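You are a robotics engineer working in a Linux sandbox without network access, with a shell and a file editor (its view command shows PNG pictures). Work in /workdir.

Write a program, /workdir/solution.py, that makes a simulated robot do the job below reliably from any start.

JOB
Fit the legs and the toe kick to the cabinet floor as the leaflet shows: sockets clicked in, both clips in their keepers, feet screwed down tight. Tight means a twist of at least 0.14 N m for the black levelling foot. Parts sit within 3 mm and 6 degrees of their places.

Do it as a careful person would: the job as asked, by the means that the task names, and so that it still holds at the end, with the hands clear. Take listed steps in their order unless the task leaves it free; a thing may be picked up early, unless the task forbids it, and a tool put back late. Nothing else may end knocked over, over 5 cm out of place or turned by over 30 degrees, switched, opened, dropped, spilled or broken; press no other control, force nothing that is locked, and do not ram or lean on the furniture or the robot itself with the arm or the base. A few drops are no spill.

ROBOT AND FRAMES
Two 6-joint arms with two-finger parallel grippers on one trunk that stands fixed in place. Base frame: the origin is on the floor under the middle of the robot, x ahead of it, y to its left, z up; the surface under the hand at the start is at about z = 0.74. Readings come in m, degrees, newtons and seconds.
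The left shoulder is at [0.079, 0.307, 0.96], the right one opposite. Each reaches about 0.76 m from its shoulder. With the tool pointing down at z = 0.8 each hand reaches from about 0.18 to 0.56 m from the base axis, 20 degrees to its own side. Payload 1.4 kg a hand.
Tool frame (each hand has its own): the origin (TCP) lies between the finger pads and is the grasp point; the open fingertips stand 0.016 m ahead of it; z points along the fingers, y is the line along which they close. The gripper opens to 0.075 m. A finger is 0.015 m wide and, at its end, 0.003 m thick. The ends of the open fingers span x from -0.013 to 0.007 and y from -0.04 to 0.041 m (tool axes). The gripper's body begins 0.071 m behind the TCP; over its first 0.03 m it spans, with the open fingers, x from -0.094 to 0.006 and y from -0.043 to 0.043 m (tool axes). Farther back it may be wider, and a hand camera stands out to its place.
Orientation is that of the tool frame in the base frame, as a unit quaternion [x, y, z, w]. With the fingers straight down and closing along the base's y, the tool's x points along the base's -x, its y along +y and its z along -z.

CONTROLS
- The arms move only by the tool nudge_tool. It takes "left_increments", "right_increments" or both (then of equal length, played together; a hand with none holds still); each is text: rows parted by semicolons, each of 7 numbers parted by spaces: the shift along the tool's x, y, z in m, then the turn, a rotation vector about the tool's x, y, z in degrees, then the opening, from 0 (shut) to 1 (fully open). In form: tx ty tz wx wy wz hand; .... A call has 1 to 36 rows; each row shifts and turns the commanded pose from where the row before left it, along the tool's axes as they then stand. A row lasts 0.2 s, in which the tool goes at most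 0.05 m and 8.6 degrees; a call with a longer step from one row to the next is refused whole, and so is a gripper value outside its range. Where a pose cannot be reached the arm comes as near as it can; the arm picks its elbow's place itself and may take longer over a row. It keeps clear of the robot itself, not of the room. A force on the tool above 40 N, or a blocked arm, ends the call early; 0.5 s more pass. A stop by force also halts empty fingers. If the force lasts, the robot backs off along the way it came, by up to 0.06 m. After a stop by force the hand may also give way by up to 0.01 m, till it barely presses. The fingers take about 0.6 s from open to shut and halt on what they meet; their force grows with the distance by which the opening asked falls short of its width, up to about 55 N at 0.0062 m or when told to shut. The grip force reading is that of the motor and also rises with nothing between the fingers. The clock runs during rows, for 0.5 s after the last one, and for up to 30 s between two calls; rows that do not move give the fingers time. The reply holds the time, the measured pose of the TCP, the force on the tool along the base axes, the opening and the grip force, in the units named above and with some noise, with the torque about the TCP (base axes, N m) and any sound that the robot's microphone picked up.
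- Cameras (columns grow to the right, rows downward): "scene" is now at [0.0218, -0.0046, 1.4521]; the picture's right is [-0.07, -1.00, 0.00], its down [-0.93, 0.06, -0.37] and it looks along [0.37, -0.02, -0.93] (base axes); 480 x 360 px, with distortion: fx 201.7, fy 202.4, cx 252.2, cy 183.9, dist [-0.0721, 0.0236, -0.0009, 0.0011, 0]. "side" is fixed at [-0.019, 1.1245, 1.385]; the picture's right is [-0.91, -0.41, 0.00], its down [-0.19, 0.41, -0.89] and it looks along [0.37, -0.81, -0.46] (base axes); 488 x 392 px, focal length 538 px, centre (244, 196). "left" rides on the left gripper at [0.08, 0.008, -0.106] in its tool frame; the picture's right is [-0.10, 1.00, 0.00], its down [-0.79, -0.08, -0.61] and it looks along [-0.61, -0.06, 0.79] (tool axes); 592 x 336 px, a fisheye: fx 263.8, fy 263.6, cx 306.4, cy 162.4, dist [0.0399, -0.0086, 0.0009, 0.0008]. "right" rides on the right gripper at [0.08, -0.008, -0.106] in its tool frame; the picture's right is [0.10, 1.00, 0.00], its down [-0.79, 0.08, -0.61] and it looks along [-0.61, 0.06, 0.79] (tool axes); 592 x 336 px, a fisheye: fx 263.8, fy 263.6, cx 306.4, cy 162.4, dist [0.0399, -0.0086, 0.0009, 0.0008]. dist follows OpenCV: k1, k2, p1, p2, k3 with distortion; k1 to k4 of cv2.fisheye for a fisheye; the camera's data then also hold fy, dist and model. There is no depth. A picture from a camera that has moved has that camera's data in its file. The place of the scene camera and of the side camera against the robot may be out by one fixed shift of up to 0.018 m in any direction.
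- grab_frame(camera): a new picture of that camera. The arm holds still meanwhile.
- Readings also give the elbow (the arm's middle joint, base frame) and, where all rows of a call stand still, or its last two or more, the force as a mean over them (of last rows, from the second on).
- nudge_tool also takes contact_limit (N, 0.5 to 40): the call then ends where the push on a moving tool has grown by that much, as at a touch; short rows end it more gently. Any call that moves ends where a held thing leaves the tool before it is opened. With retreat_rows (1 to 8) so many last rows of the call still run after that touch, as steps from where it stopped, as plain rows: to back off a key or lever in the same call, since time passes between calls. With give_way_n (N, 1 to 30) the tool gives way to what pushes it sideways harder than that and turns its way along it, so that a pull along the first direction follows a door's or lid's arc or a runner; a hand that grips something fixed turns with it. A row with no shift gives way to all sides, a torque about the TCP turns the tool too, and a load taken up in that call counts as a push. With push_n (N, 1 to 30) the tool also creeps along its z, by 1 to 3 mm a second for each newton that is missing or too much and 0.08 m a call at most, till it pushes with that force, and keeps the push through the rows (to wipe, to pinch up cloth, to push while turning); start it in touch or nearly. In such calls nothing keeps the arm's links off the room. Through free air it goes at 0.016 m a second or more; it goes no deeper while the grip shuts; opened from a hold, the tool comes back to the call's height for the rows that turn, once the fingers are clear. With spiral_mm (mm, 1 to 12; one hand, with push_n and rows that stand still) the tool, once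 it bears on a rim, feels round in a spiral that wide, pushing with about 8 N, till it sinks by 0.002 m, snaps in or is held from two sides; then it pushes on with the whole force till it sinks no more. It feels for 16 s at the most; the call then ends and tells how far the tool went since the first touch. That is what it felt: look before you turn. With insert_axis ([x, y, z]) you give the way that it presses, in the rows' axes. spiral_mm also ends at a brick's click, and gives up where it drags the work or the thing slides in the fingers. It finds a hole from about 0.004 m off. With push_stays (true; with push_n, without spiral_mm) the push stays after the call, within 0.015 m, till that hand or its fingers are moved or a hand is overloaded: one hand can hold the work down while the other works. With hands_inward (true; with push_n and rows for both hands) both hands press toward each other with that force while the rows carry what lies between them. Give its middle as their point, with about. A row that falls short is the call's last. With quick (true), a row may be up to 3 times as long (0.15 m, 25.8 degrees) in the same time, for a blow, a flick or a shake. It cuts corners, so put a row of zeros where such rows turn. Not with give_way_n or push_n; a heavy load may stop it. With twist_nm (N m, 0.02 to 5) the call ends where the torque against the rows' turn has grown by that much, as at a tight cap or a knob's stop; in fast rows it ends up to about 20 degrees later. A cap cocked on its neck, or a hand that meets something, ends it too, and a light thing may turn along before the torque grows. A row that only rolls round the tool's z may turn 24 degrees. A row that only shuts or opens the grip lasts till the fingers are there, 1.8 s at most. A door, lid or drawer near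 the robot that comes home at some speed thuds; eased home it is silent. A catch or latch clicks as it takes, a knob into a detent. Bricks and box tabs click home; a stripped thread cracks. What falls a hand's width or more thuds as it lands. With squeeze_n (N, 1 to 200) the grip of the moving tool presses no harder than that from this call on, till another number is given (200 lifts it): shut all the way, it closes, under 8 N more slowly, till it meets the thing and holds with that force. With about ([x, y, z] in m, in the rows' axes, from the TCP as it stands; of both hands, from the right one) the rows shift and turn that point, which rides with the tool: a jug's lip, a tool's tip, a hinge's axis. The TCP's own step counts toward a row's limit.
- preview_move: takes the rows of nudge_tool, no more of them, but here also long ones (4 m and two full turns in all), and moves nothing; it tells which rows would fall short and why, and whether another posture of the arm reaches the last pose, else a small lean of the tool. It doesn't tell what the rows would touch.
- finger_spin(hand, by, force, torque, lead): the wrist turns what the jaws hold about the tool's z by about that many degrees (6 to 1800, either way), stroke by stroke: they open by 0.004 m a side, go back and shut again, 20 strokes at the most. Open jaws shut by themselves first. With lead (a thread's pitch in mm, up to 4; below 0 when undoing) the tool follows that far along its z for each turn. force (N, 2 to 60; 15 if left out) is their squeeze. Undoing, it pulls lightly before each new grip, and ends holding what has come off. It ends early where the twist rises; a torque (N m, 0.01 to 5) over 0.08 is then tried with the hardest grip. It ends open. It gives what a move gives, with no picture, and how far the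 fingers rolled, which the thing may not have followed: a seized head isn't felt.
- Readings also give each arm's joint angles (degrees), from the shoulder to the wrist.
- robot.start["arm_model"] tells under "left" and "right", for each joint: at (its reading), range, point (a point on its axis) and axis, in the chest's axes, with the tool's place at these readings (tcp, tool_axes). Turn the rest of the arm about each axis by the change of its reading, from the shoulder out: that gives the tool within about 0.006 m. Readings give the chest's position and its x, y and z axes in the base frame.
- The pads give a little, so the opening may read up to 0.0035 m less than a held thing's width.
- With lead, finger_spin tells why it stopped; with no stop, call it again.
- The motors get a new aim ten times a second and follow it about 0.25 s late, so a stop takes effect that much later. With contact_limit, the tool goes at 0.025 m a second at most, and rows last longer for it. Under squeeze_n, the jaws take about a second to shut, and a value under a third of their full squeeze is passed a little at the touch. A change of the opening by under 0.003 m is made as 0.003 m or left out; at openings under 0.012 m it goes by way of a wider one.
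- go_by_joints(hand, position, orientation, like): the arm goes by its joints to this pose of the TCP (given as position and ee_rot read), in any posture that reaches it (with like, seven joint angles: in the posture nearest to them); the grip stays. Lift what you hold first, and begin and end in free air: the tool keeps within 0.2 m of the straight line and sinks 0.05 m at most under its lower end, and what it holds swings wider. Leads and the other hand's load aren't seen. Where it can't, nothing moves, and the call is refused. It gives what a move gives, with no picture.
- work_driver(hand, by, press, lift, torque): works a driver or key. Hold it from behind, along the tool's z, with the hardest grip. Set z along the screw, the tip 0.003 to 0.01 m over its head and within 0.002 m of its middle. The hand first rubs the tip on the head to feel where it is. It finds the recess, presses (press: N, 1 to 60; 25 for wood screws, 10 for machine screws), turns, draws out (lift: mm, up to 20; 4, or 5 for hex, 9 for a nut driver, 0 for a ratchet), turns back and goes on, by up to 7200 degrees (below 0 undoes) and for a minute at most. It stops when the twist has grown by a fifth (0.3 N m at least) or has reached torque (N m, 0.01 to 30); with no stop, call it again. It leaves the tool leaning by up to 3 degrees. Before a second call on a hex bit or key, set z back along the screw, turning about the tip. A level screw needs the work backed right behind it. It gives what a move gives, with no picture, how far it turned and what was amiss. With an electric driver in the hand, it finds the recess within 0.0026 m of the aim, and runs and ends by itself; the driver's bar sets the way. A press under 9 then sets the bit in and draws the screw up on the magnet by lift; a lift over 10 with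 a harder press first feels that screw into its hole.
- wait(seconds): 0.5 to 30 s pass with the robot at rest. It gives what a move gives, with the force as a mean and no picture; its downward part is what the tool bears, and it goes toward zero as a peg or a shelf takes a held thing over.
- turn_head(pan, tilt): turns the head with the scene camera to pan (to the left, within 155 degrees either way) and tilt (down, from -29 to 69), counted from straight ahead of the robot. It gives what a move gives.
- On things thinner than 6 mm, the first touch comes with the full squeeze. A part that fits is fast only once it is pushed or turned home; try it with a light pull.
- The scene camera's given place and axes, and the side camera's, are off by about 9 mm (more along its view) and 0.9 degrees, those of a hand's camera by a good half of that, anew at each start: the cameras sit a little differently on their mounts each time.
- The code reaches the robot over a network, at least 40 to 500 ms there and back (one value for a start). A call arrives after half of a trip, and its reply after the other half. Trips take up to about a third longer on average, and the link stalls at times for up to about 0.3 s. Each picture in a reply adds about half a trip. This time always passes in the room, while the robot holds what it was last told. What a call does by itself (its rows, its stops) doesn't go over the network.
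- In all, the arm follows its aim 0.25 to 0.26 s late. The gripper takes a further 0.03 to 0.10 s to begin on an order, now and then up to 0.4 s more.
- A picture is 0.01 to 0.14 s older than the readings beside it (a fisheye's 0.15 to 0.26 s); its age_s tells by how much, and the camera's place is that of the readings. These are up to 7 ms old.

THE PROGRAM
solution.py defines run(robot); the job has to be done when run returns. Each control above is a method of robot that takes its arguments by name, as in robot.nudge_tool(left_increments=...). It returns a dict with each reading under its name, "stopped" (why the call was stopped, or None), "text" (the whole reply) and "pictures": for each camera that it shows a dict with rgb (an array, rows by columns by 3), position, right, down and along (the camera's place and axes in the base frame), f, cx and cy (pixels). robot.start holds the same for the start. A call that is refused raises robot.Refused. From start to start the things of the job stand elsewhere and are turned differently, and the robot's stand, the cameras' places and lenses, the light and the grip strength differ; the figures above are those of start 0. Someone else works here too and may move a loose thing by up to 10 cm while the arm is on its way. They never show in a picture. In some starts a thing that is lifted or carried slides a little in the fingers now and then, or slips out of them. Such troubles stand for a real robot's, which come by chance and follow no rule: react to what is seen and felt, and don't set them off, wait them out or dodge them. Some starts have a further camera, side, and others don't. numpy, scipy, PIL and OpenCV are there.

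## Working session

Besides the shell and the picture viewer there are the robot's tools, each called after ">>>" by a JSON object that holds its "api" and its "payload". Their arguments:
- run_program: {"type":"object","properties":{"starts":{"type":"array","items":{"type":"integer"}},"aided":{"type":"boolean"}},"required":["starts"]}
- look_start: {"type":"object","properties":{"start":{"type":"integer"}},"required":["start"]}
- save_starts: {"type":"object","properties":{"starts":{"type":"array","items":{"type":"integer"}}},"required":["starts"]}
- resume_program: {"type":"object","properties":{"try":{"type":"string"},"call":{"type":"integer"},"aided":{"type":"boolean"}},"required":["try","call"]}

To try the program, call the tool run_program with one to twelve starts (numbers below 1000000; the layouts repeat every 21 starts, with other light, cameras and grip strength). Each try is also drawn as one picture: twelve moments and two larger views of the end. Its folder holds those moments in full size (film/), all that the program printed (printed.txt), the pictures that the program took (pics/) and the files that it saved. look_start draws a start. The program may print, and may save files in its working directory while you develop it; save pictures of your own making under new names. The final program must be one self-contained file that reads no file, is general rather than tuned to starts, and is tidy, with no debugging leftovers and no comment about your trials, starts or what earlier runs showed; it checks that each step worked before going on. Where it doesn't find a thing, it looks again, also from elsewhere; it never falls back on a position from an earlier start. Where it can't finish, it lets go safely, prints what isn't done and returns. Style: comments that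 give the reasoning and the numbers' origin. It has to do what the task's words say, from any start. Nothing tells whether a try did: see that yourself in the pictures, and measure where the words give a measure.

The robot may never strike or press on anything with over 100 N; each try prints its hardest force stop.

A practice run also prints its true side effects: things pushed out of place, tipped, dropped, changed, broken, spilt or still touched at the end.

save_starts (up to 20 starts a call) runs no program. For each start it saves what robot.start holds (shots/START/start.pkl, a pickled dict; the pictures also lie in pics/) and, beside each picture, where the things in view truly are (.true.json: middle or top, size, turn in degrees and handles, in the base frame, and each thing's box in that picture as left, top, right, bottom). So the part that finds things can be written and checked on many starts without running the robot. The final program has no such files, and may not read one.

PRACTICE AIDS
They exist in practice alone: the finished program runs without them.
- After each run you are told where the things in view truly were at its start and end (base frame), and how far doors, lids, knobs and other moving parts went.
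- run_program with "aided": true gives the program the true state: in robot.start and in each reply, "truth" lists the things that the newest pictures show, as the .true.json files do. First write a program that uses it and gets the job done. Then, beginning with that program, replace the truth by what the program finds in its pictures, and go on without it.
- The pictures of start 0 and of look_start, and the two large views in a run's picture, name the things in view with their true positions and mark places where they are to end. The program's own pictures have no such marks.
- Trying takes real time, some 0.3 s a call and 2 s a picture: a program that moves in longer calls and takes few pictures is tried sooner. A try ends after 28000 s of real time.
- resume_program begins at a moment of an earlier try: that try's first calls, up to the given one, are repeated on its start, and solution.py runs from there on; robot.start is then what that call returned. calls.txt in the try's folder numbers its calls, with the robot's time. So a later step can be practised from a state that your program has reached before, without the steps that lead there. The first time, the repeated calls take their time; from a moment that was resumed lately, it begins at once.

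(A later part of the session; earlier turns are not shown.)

```bash
cd /workdir && ls && wc -l src/*.py *.py && cat build.py hooks.py ed.py lg.sh
```

```text
__pycache__
build.py
c1.py
c2.py
c3.py
cam.py
core.py
dev.py
e1.py
e2.py
e3.py
e4.py
ed.py
fs.py
hooks.py
kin.py
lg.sh
mont.py
pics
rs.py
rs2.py
runs
rv.py
shapefit.py
shapes.py
sheet.py
shots
solution.py
src
start0
t1.py
t10.py
t11.py
t12.py
t13.py
t14.py
t2.py
t3.py
t4.py
t5.py
t6.py
t7.py
t8.py
t9.py
tmp
tp.py
u1.py
u2.py
up.py
ut.py
vis.py
z.py
   191 src/p1_geometry.py
   187 src/p2_shapes.py
   308 src/p3_vision.py
   125 src/p4_kinds.py
   426 src/p5_world.py
   185 src/p6_arm.py
    64 src/p7_survey.py
   111 src/p8_plan.py
    55 src/p9_job.py
     5 build.py
    17 c1.py
    30 c2.py
    30 c3.py
    36 cam.py
  1652 core.py
    99 dev.py
    18 e1.py
     5 e2.py
    20 e3.py
    11 e4.py
    10 ed.py
    16 fs.py
    98 hooks.py
    40 kin.py
     8 mont.py
    16 rs.py
    21 rs2.py
    34 rv.py
    32 shapefit.py
    34 shapes.py
    15 sheet.py
  1764 solution.py
    10 t1.py
    14 t10.py
     8 t11.py
    39 t12.py
     6 t13.py
    14 t14.py
    24 t2.py
    50 t3.py
    46 t4.py
    11 t5.py
    26 t6.py
    10 t7.py
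    14 t8.py
    19 t9.py
    20 tp.py
    17 u1.py
    10 u2.py
     6 up.py
    25 ut.py
   176 vis.py
    11 z.py
  6219 total
import glob,sys
src=''.join(open(f).read() for f in sorted(glob.glob('/workdir/src/p*.py')))
open('/workdir/core.py','w').write(src)
if len(sys.argv)>1:
    open('/workdir/solution.py','w').write(src if sys.argv[1]=='final' else src+'\n\n'+open('/workdir/hooks.py').read()+'\n'+(open(sys.argv[1]).read() if sys.argv[1]!='dev' else ''))
# ---- development hooks
import time as _time, pickle as _pickle, json as _json, glob as _glob, os as _os, traceback as _tb
np.set_printoptions(precision=1,suppress=True,linewidth=220)
_LOG=open('log.txt','w',buffering=1); _T0=_time.time(); _ST=int(_os.getcwd().split('start')[-1].split('_')[0])
def log(*a): print('%4.0f'%(_time.time()-_T0),*a,file=_LOG)
def kname(n): return [k for k in('socket','foot','clip','board','panel','leg') if k in n][0].replace('board','toe kick')
def yaw(X): return np.degrees(np.arctan2(X[1,0],X[0,0]))
def fmt(X): return '%s %s'%(np.round(X[:3,3]*1000,1),np.round(np.degrees(Rotation.from_matrix(X[:3,:3]).as_rotvec()),1))
_CENTRE={'socket':5.5,'leg':39,'foot':15.5}
class Dev:
    truth=[]; pics=0; calls=0; scene=None; last=None
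def truth0():
    T={}
    for f in _glob.glob(f'/workdir/shots/{_ST%21}/pics/*.true.json'):
        for t in _json.load(open(f))['things']: T[(t['name'],tuple(t['centre']))]=t
    return list(T.values())
def versus(t,tr):
    if not tr: return '%s %s t%.0f'%(t.kind.name,np.round(t.middle*1000).astype(int),tilt(t.pose))
    u=min(tr,key=lambda u:norm(u['centre']-t.middle)); per=360/len(t.kind.alike); dy=(yaw(t.pose)-u['yaw']+per/2)%per-per/2
    return '%s%s %s y%.0f t%.0f/%d d%.2f'%(t.kind.name,'' if kname(u['name'])==t.kind.name else '!='+kname(u['name']),np.round((t.middle-u['centre'])*1000).astype(int),dy if per>20 else 0,tilt(t.pose),u['tilt'],t.seen_from)
def panel_versus(S,tr):
    for u in tr:
        if 'panel' in u['name']: return 'panel err %s %.1f'%(np.round((S.panel[:3,3]-u['centre'])*1000-[0,0,9],1),(yaw(S.panel)-u['yaw']+180)%360-180)
def draw(v,bodies,s=2):
    im=cv2.resize((255*(v.rgb[:,:,::-1]/255.)**0.7).astype('uint8'),None,fx=s,fy=s,interpolation=cv2.INTER_CUBIC)
    for i,(sh,X) in enumerate(bodies):
        if sh in (HOUSING,PLATFORM): continue
        for p in Outline(v,sh,X,bodies[:i]+bodies[i+1:],1).uv: cv2.circle(im,tuple(int(a) for a in np.round((p+.5)*s-.5)),0,(0,0,255),-1)
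    return np.ascontiguousarray(im[::-1,::-1] if v.fisheye else im)
def state(S):
    import copy
    c=S.calibration
    return dict(cal=dict(c.__dict__),mat=S.mat,fixed=S.fixed,mats=dict(S.mats),
      things=[(t.kind.name,t.X,t.cov,t.seen_from,None if t.holder is None else 'panel' if t.holder is c else t.holder.name) for t in S.things],
      arms={n:{k:v for k,v in a.__dict__.items() if k!='scene'} for n,a in S.arms.items()})
def restore(S,d):
    S.calibration.__dict__.update(d['cal']); S.mat,S.fixed,S.mats=d['mat'],d['fixed'],d['mats']; K={k.name:k for k in(*SMALL_KINDS,BOARDS)}; S.things=[]
    for n,a in d['arms'].items(): S.arms[n].__dict__.update(a)
    for k,X,cov,sf,h in d['things']:
        t=Thing(K[k],X,cov,sf); t.holder=None if h is None else S.calibration if h=='panel' else S.arms[h]; S.things.append(t)
def dump(o,name):
    import gzip
    with gzip.open(name,'wb',1) as f: _pickle.dump(o,f)
def undump(name):
    import gzip
    return _pickle.load(gzip.open(name,'rb'))
class Spy:
    def __init__(s,robot): s.r=robot; s.start=robot.start; s.Refused=robot.Refused; Dev.truth=robot.start.get('truth',[])
    def __getattr__(s,name):
        def f(**k):
            r=getattr(s.r,name)(**k); Dev.calls+=1
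            if name=='grab_frame': Dev.pic=r['pictures'][k['camera']]; Dev.truth=r.get('truth',[])
            extra=[l for l in r['text'].split('\n') if not l.startswith(('t:','left_','right_','left joints','right joints','chest','head pan'))]
            if extra and name!='grab_frame': log('  call',Dev.calls,name,{a:b for a,b in k.items() if 'incr' not in a},' | '.join(extra)[:400])
            return r
        return f
def wrap(cls,name):
    def deco(g):
        old=getattr(cls,name); setattr(cls,name,lambda *a,**k:g(old,*a,**k))
    return deco
@wrap(Scene,'picture')
def _(old,S,name):
    v=old(S,name); Dev.pics+=1; v.number=Dev.pics; Dev.scene=S
    d=state(S); d['mat']=d['fixed']=None
    dump(dict(pic=Dev.pic,name=name,state=d,truth=Dev.truth),'v%03d.gz'%Dev.pics); log('picture',Dev.pics,name,'call',Dev.calls); return v
@wrap(Calibration,'learn')
def _(old,c,predict,view,fit):
    X,cov=c.expect(predict,view); old(c,predict,view,fit)
    log('  learn',predict.__name__,'q%.2f s%.2f n%.0f'%(fit.quality,fit.score,fit.support),fmt(inverse(X)@fit.X),'off',c.offsets(view.name) if view.name in SIDES else '',panel_versus(Dev.scene,Dev.truth) if c.panel is not None else '')
@wrap(Scene,'see')
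def _(old,S,view,thing,*a,**k):
    X=thing.pose; r=old(S,view,thing,*a,**k); f=Dev.last
    log('  see',r,'q%.2f s%.2f n%.0f c%.2f'%(f.quality,f.score,f.support,f.colours()[0] if f.support else 0),fmt(inverse(X)@thing.pose),versus(thing,Dev.truth)); return r
@wrap(Scene,'add')
def _(old,S,thing):
    old(S,thing)
    if thing.seen_from<0.6 or thing.kind is BOARDS: log('  add',versus(thing,Dev.truth))
_best_fit=best_fit
def best_fit(*a,**k):
    Dev.last=_best_fit(*a,**k); return Dev.last
def guarded(f):
    def run(robot):
        try: f(Spy(robot))
        except Exception: log(_tb.format_exc()); print(_tb.format_exc()[-300:])
    return run
@wrap(Arm,'settle')
def _(old,A,goal,point=PAD,*a,**k):
    n=Dev.calls; r=old(A,goal,point,*a,**k); o=A.off(goal,point); log('  settle',r,Dev.calls-n,o[:3]*1000,np.degrees(o[3:])); return r
@wrap(Planner,'plan')
def _(old,S,kind,seat):
    t0=_time.time(); m=old(S,kind,seat); hp=lambda M:'lean%.0f room%.0f roll%.0f'%(180-tilt(M),joint_room(m.arm.joints_at(M)),m.arm.joints_at(M)[5])
    log('plan',kind.name,np.round(m.thing.middle*1000).astype(int),m.arm.name,'c%.1f g%d w%.1f'%(m.cost,m.index[1],kind.costs[m.index[1]]),hp(m.pick),'->',hp(m.place),np.round(m.target[:3,3]*1000).astype(int),'final' if m.final else 'STAGE','%.1fs'%(_time.time()-t0)); return m
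def checkpoint(S,name=''):
    dump(state(S),'cp_%d.gz'%Dev.calls); log('CHECKPOINT',name,Dev.calls)
def resumed(robot,run,call,cls=None):
    S=(cls or Job)(robot); restore(S,undump(f'/workdir/runs/{run}/cp_{call}.gz')); Dev.scene=S; Dev.calls=call; return S
def stat(A,goal,thing,tag):
    o=A.off(goal,thing.X[:3,3]); log(tag,'off',o[:3]*1000,np.degrees(o[3:]),'F',A.force,'w%.1f'%(A.width*1000),'aim-read',(A.aim-A.read_pose)[:3,3]*1000)
import glob
def sub(a,b,n=1):
    fs=[f for f in glob.glob('/workdir/src/p*.py') if a in open(f).read()]
    assert len(fs)==1,(fs,a)
    s=open(fs[0]).read(); assert n==0 or s.count(a)==n,(s.count(a),a); open(fs[0],'w').write(s.replace(a,b))
def cut(a,b,new):
    """replace from the start of a up to (not including) b"""
    fs=[f for f in glob.glob('/workdir/src/p*.py') if a in open(f).read()]
    assert len(fs)==1,(fs,a)
    s=open(fs[0]).read(); i=s.index(a); j=len(s) if b is None else s.index(b,i+1); open(fs[0],'w').write(s[:i]+new+s[j:])
#!/bin/bash
# lg.sh run [from-pattern] : log without the loose-thing chatter
awk -v p="${2:-CHECKPOINT}" '$0~p{f=1} f' /workdir/runs/$1*/log.txt | grep -vE "${X:-  add |learn|see True.* d0\.[2-9]}" | sed 's/  */ /g; s/\[ /[/g' | cut -c1-${W:-260}
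```

```bash
cd /workdir && cat src/p1_geometry.py src/p2_shapes.py
```

```text
"""Fit sockets, legs, toe kick, clips and feet to a cabinet floor panel.

The joints are soft and their readings are off by degrees, while the fits leave a millimetre or
two. So every pose that matters is measured in a hand camera, by laying the outline of a solid
model on the picture: the part before it is taken, the part in the fingers, and its seat. The
panel, whose holes make a good target, calibrates arms and cameras as the work goes on.

Lengths are in metres, angles in degrees (twists: radians), poses are 4 x 4 matrices.
"""
import itertools

import cv2
import numpy as np
from scipy.spatial import ConvexHull
from scipy.spatial.transform import Rotation

cv2.setNumThreads(1)

TABLE = 0.74
UP = np.array([0.0, 0.0, 1.0])


class Trouble(Exception):
    """A step went wrong; the message says what was seen or felt."""


# ---------------------------------------------------------------------------------- geometry

def mm(*values):
    return np.array(values, float) / 1000


def norm(v):
    return np.linalg.norm(v, axis=-1)


def unit(v):
    return v / (norm(v)[..., None] + 1e-12)


def shift(p):
    p = np.asarray(p, float)
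    M = np.tile(np.eye(4), p.shape[:-1] + (1, 1))
    M[..., :3, 3] = p
    return M


def rot(axis, degrees):
    """Turn about the x, y or z axis (0, 1, 2); an array of angles gives a stack."""
    a = np.radians(degrees)
    i, j = (axis + 1) % 3, (axis + 2) % 3
    M = np.tile(np.eye(4), np.shape(a) + (1, 1))
    M[..., i, i] = M[..., j, j] = np.cos(a)
    M[..., j, i] = np.sin(a)
    M[..., i, j] = -np.sin(a)
    return M


def inverse(M):
    N = np.array(M)
    N[..., :3, :3] = np.swapaxes(M[..., :3, :3], -1, -2)
    N[..., :3, 3] = -(N[..., :3, :3] @ M[..., :3, 3:])[..., 0]
    return N


def carry(M, points):
    """Points of frame M in M's parent frame; a stack of poses gives a stack of clouds."""
    moved = np.asarray(points) @ np.swapaxes(M[..., :3, :3], -1, -2)
    return moved + (M[:3, 3] if M.ndim == 2 else M[..., None, :3, 3])


def twist(d):
    """The pose of a small motion: three shifts, then a rotation vector."""
    M = shift(d[:3])
    M[:3, :3] = cv2.Rodrigues(np.array(d[3:], float))[0]
    return M


def untwist(M):
    return np.r_[M[:3, 3], Rotation.from_matrix(M[:3, :3]).as_rotvec()]


def gap(A, B):
    """Distance and angle between two poses."""
    d = untwist(inverse(A) @ B)
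    return norm(d[:3]), np.degrees(norm(d[3:]))


def between(A, B, count):
    """Poses on the straight way from A to B, without A."""
    d = untwist(inverse(A) @ B)
    return [A @ twist(d * k / count) for k in range(1, count + 1)]


def spread(millimetres, degrees):
    """Covariance of a twist from its standard deviations."""
    return np.diag(np.r_[np.broadcast_to(millimetres, 3) / 1000,
                         np.radians(np.broadcast_to(degrees, 3))] ** 2)


def spread_in(cov, X):
    """The covariance of a frame's twist, as that of a body fixed at X in this frame."""
    N = inverse(X)
    A = np.kron(np.eye(2), N[:3, :3])
    A[:3, 3:] = np.cross(N[:3, 3], N[:3, :3].T).T
    return A @ cov @ A.T


def upright(X):
    """The level frame at X's origin that has the base's axes, seen from X."""
    return inverse(X) @ shift(X[:3, 3])


def tilt(X):
    return np.degrees(np.arccos(np.clip(X[..., 2, 2], -1, 1)))


# -------------------------------------------------------------------------------- kinematics
# Link lengths and ranges are those of robot.start["arm_model"]. The six joints that move are
# counted alike for both arms: azimuth, shoulder, elbow, wrist pitch, wrist yaw and roll.

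SIDES = {"left": 1, "right": -1}
UPPER_ARM, FOREARM, WRIST_LINK = 0.264, np.hypot(0.245, 0.06), 0.074
ELBOW_KINK = np.degrees(np.arctan2(0.06, 0.245))
WRIST_TO_TCP = np.array([0.044, 0.0, 0.1663])
JOINT_LOW = np.array([-148, -88, ELBOW_KINK, -88, -88, -118])
JOINT_HIGH = np.array([148, 118, 175, 88, 88, 118])
DOWN = rot(1, 180)


def shoulder(side):
    return np.array([0.06, 0.3 * side, 0.96])


def hand_pose(point, heading, pitch):
    """Tool at a point, fingers down and then swung up by pitch toward the heading."""
    return shift(point) @ rot(2, heading) @ rot(1, -np.asarray(pitch)) @ DOWN


def arm_chain(side, q):
    """Elbow, wrist pitch axis, wrist centre and tool pose for joint angles q."""
    q = np.asarray(q, float)
    pitch = 180 - q[..., 1:4].sum(-1)
    a = np.radians(np.stack([q[..., 1], q[..., 1] + q[..., 2] - ELBOW_KINK, 180 - pitch], -1))
    links = np.array([UPPER_ARM, FOREARM, WRIST_LINK])
    out, up = 0.02 + np.cumsum(links * np.sin(a), -1), np.cumsum(links * np.cos(a), -1)
    azimuth = np.radians(q[..., :1])
    points = shoulder(side) + np.stack([out * np.cos(azimuth), out * np.sin(azimuth), up], -1)
    tool = (shift(points[..., 2, :]) @ rot(2, q[..., 0]) @ rot(1, -pitch) @ rot(0, q[..., 4])
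            @ rot(2, q[..., 5]) @ DOWN @ shift(WRIST_TO_TCP))
    return points, tool


def tool_at(side, q):
    return arm_chain(side, q)[1]


def joints_for(side, M):
    """Elbow-up joint angles for tool poses; the elbow reads under its range when out of reach."""
    R = M[..., :3, :3]
    w = M[..., :3, 3] - R @ WRIST_TO_TCP - shoulder(side)
    azimuth = np.arctan2(w[..., 1], w[..., 0])
    c, s = np.cos(azimuth)[..., None], np.sin(azimuth)[..., None]
    ahead, across = c * R[..., 0, :] + s * R[..., 1, :], c * R[..., 1, :] - s * R[..., 0, :]
    pitch = np.arctan2(ahead[..., 2], -R[..., 2, 2])
    out = norm(w[..., :2]) - 0.02 - WRIST_LINK * np.sin(pitch)
    up = w[..., 2] + WRIST_LINK * np.cos(pitch)
    cosine = (out ** 2 + up ** 2 - UPPER_ARM ** 2 - FOREARM ** 2) / (2 * UPPER_ARM * FOREARM)
    bend = np.arccos(np.clip(cosine, -1, 1))
    lift = np.arctan2(out, up) - np.arctan2(FOREARM * np.sin(bend),
                                            UPPER_ARM + FOREARM * np.cos(bend))
    elbow = bend + np.radians(ELBOW_KINK) - np.maximum(cosine - 1, 0)
    return np.degrees(np.stack([azimuth, lift, elbow, np.pi - pitch - lift - elbow,
                                np.arcsin(np.clip(across[..., 2], -1, 1)),
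                                np.arctan2(-across[..., 0], across[..., 1])], -1))


def joint_room(q):
    """Degrees to the nearest end of a range. The last degrees of the elbow add no reach,
    so they count less."""
    room = np.minimum(q - JOINT_LOW, JOINT_HIGH - q)
    return (room * [1, 1, 0.4, 1, 1, 1]).min(-1)


def jacobian(side, q, point):
    """Shift of a point of the tool and turn of the tool (base axes) for a radian of each joint."""
    M = tool_at(side, q)
    moved = tool_at(side, q + np.degrees(1e-5) * np.eye(6))
    turned = moved[:, :3, :3] @ M[:3, :3].T
    return np.vstack([(carry(moved, [point])[:, 0] - carry(M, point)).T,
                      turned[:, 2, 1], turned[:, 0, 2], turned[:, 1, 0]]) / 1e-5


# ------------------------------------------------------------------------------------ solids
# Each solid can be hit by rays and can list the edges that it shows to an eye.

MAT, WOOD, BLACK, GREY, BLUE, BROWN, WHITE, FINGER = range(8)


def line(a, b, step):
    count = max(1, int(norm(b - a) / step))
    return a + np.outer((np.arange(count) + 0.5) / count, b - a), np.tile(unit(b - a), (count, 1))


def circle(centre, radius, step, u=np.eye(3)[0], v=np.eye(3)[1]):
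    a = np.linspace(0, 2 * np.pi, max(12, int(2 * np.pi * radius / step)), endpoint=False)[:, None]
    return centre + radius * (np.cos(a) * u + np.sin(a) * v), np.cos(a) * v - np.sin(a) * u


class Convex:
    def __init__(self, corners, stuff):
        hull = ConvexHull(corners)
        faces = hull.equations
        self.stuff = stuff
        self.planes = faces[np.unique(faces.round(5) + 0.0, axis=0, return_index=True)[1]]
        self.lines = [corners[np.intersect1d(hull.simplices[i], hull.simplices[j])]
                      for i in range(len(faces)) for j in hull.neighbors[i]
                      if i < j and faces[i, :3] @ faces[j, :3] < 0.97]
        # Points along the edges too, as the fisheye bends long ones.
        self.points = np.vstack([corners] + [line(a, b, 0.03)[0] for a, b in self.lines])

    def hit(self, eye, rays):
        slope = rays @ self.planes[:, :3].T
        slope[np.abs(slope) < 1e-9] = 1e-9
        t = -(self.planes[:, :3] @ eye + self.planes[:, 3]) / slope
        entries = np.where(slope < 0, t, -np.inf)
        entry = entries.max(1)
        struck = (entry > 0) & (entry < np.where(slope > 0, t, np.inf).min(1))
        return np.where(struck, entry, np.inf), self.planes[entries.argmax(1), :3]

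    def edges(self, eye, step):
        return [line(a, b, step) for a, b in self.lines]


def box(x, y, z, stuff):
    """A box between pairs of bounds in mm."""
    return Convex(mm(*itertools.product(x, y, z)), stuff)


class Tube:
    """An upright cylinder, perhaps with a bore (mm)."""

    def __init__(self, xy, radius, z, stuff, bore=0):
        self.centre, self.z, self.stuff = mm(*xy, 0), mm(*z), stuff
        self.radius, self.bore = mm(radius, bore)
        self.points = np.vstack([circle(self.centre + h * UP, self.radius, 0.007)[0]
                                 for h in self.z])

    def hit(self, eye, rays):
        eye = eye - self.centre
        t = (self.z[int(eye[2] > self.z[1])] - eye[2]) / (rays[:, 2] + 1e-12)
        off = norm(eye[:2] + t[:, None] * rays[:, :2])
        t = np.where((t > 0) & (off <= self.radius) & (off >= self.bore), t, np.inf)
        normal = np.tile(np.sign(eye[2] - self.z[1]) * UP, (len(rays), 1))
        a, b = (rays[:, :2] ** 2).sum(1) + 1e-12, rays[:, :2] @ eye[:2]
        for radius, side in ((self.radius, -1), (self.bore, 1))[:1 + (self.bore > 0)]:
            square = b * b - a * (eye[:2] @ eye[:2] - radius ** 2)
            wall = (side * np.sqrt(np.maximum(square, 0)) - b) / a
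            p = eye + wall[:, None] * rays
            m = (square > 0) & (wall > 0) & (wall < t) & (p[:, 2] >= self.z[0]) \
                & (p[:, 2] <= self.z[1])
            t[m], normal[m] = wall[m], -side * p[m] * [1, 1, 0] / radius
        return t, normal

    def edges(self, eye, step):
        ends = self.centre + np.outer(self.z, UP)
        if self.z[1] - self.z[0] < 0.001:
            return [circle(ends[1], self.radius, step)]
        found = [circle(end, self.radius, step) for end in ends]
        if self.bore:
            found += [circle(end, self.bore, step) for end in ends]
        v = (eye - self.centre)[:2]
        if norm(v) > self.radius:
            for a in np.arctan2(v[1], v[0]) + np.array([1, -1]) * np.arccos(self.radius / norm(v)):
                found.append(line(*(ends + self.radius * np.array([np.cos(a), np.sin(a), 0])), step))
        return found


class Ball:
    def __init__(self, centre, radius, stuff):
        self.centre, self.radius, self.stuff = mm(*centre), radius / 1000, stuff
        self.points = self.centre + self.radius * np.vstack([np.eye(3), -np.eye(3)])

    def hit(self, eye, rays):
        eye = eye - self.centre
        b = rays @ eye
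        square = b * b - eye @ eye + self.radius ** 2
        t = -b - np.sqrt(np.maximum(square, 0))
        return np.where((square > 0) & (t > 0), t, np.inf), (eye + t[:, None] * rays) / self.radius

    def edges(self, eye, step):
        w = unit(eye - self.centre)
        u = unit(np.cross(w, [0.01, 0.02, 1]))
        return [circle(self.centre, self.radius, step, u, np.cross(w, u))]


class Shape:
    """Solids that belong together. Looks gives how far each colour class speaks for it."""

    def __init__(self, solids, looks):
        self.solids = solids
        self.looks = np.array([looks.get(k, 0) for k in range(FINGER)], np.float32)
        self.points = np.vstack([s.points for s in solids])
        self.middle = (self.points.min(0) + self.points.max(0)) / 2
        self.radius = norm(self.points - self.middle).max()


def cast(bodies, rays):
    """Distance, stuff, body number and normal of what rays from the origin meet first."""
    depth, normal = np.full(len(rays), 9.0), -rays
    stuff, who = np.full(len(rays), MAT), np.full(len(rays), -1)
    for i, (shape, X) in enumerate(bodies):
        c = carry(X, shape.middle)
        near = np.flatnonzero(c @ c - np.maximum(rays @ c, 0) ** 2 < shape.radius ** 2
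                              if c @ c > shape.radius ** 2 else np.ones(len(rays)))
        if len(near):
            eye, local = inverse(X)[:3, 3], rays[near] @ X[:3, :3]
            for solid in shape.solids:
                t, n = solid.hit(eye, local)
                m = t < depth[near]
                j = near[m]
                depth[j], stuff[j], who[j], normal[j] = t[m], solid.stuff, i, n[m] @ X[:3, :3].T
    return depth, stuff, who, normal


# ------------------------------------------------------------------------------------- parts
# Sizes in mm, measured in close pictures. Origins: the panel's top, the underside of the
# socket's plate, and the lower end of leg, foot, clip and board, each as it is when fitted.

PANEL_THICKNESS = 0.018
SOCKET_PLACES = [(x, y) for y in (80, -45) for x in (-130, 130)]
DARK = {BLACK: 1, BROWN: 0.7, GREY: 0.6}

# The long edge on the toe kick's side has a dark band.
PANEL = Shape([box((-190, 190), (-119.5, 120), (-18, 0), WOOD),
               box((-190, 190), (-120, -119.5), (-18, -0.05), BLACK)]
              + [Tube((x + peg, y), 4.5, (-0.5, 0.05), BLACK)
                 for x, y in SOCKET_PLACES for peg in (-24, 24)], {WOOD: 1})
SOCKET = Shape([box((-35, 35), (-22, 22), (0, 4.5), BLACK)]
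               + [box(*sides[::order], (4.5, 22), BLACK) for order in (1, -1)
                  for sides in (((-21.2, 21.2), (13.2, 21.2)), ((-21.2, 21.2), (-21.2, -13.2)))]
               + [Tube((x, 0), 4, (-7, 0), BLACK) for x in (-24, 24)]
               + [Ball((x, 0, -7), 4, BLACK) for x in (-24, 24)], DARK)
LEG = Shape([box((-11, 11), (-11, 11), (0, 16), GREY), Tube((0, 0), 16, (16, 77.5), GREY, 10.4)],
            {GREY: 1, BLACK: 0.6, WHITE: 0.3})
FOOT = Shape([Tube((0, 0), 9.3, (0, 14.6), BLACK), Tube((0, 0), 24.2, (14.6, 31), BLACK)], DARK)
CLIP = Shape([Tube((0, 0), 21, (0, 20), BLUE, 16.8), box((-10, 10), (-43, -18), (15, 20), BLUE),
              box((-10, 10), (-43, -39), (0, 15), BLUE)], {BLUE: 1})
# Brown front and top, bare back with a U-shaped keeper behind each front leg.
BOARD = Shape([box((-190, 190), (-7.5, 8), (0, 84.5), WOOD),
               box((-190, 190), (-8, -7.5), (0, 85), BROWN),
               box((-190, 190), (-8, 8), (84.5, 85), BROWN)]
              + [box(np.add(x, span), y, (18, 32), BLACK) for x in (-130, 130)
                 for span, y in (((-15, 15), (17, 20)), ((-15, -12), (8, 20)), ((12, 15), (8, 20)))],
              {BROWN: 1, BLACK: 0.8, WOOD: 1})

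# A finger is a wedge: (z, back x, front x, thickness) of its sections, in the tool frame.
FINGER_SECTIONS = [(16.5, 2, 4, 3.4), (12.5, -9.5, 4.4, 3.8), (-13, -26, 7, 6.5),
                   (-45, -47, 10.3, 16), (-57, -62, 11.5, 20), (-66, -92, 12, 21)]


def finger(side, sections):
    rings = [[(x, side * y, z) for x in (back, front) for y in (0, thick)]
             for z, back, front, thick in sections]
    return [Convex(mm(*itertools.chain(*rings[k:k + 3])), FINGER)
            for k in range(0, len(rings) - 1, 2)]


HAND_LOOKS = {BLACK: 1, GREY: 1, BROWN: 0.7}
FINGERS = {side: Shape(finger(side, FINGER_SECTIONS[:5]), HAND_LOOKS) for side in (1, -1)}
# Wider than the real housing: what lies near its outline is left out of all fits.
HOUSING = Shape([box((-94, 14), (-68, 68), (-130, -53), FINGER)], HAND_LOOKS)


def finger_pair(width):
    """Both fingers as one shape, to find the camera's place on its mount."""
    return Shape([Convex(s.points + [0, side * width / 2, 0], FINGER)
                  for side in FINGERS for s in FINGERS[side].solids], HAND_LOOKS)
```

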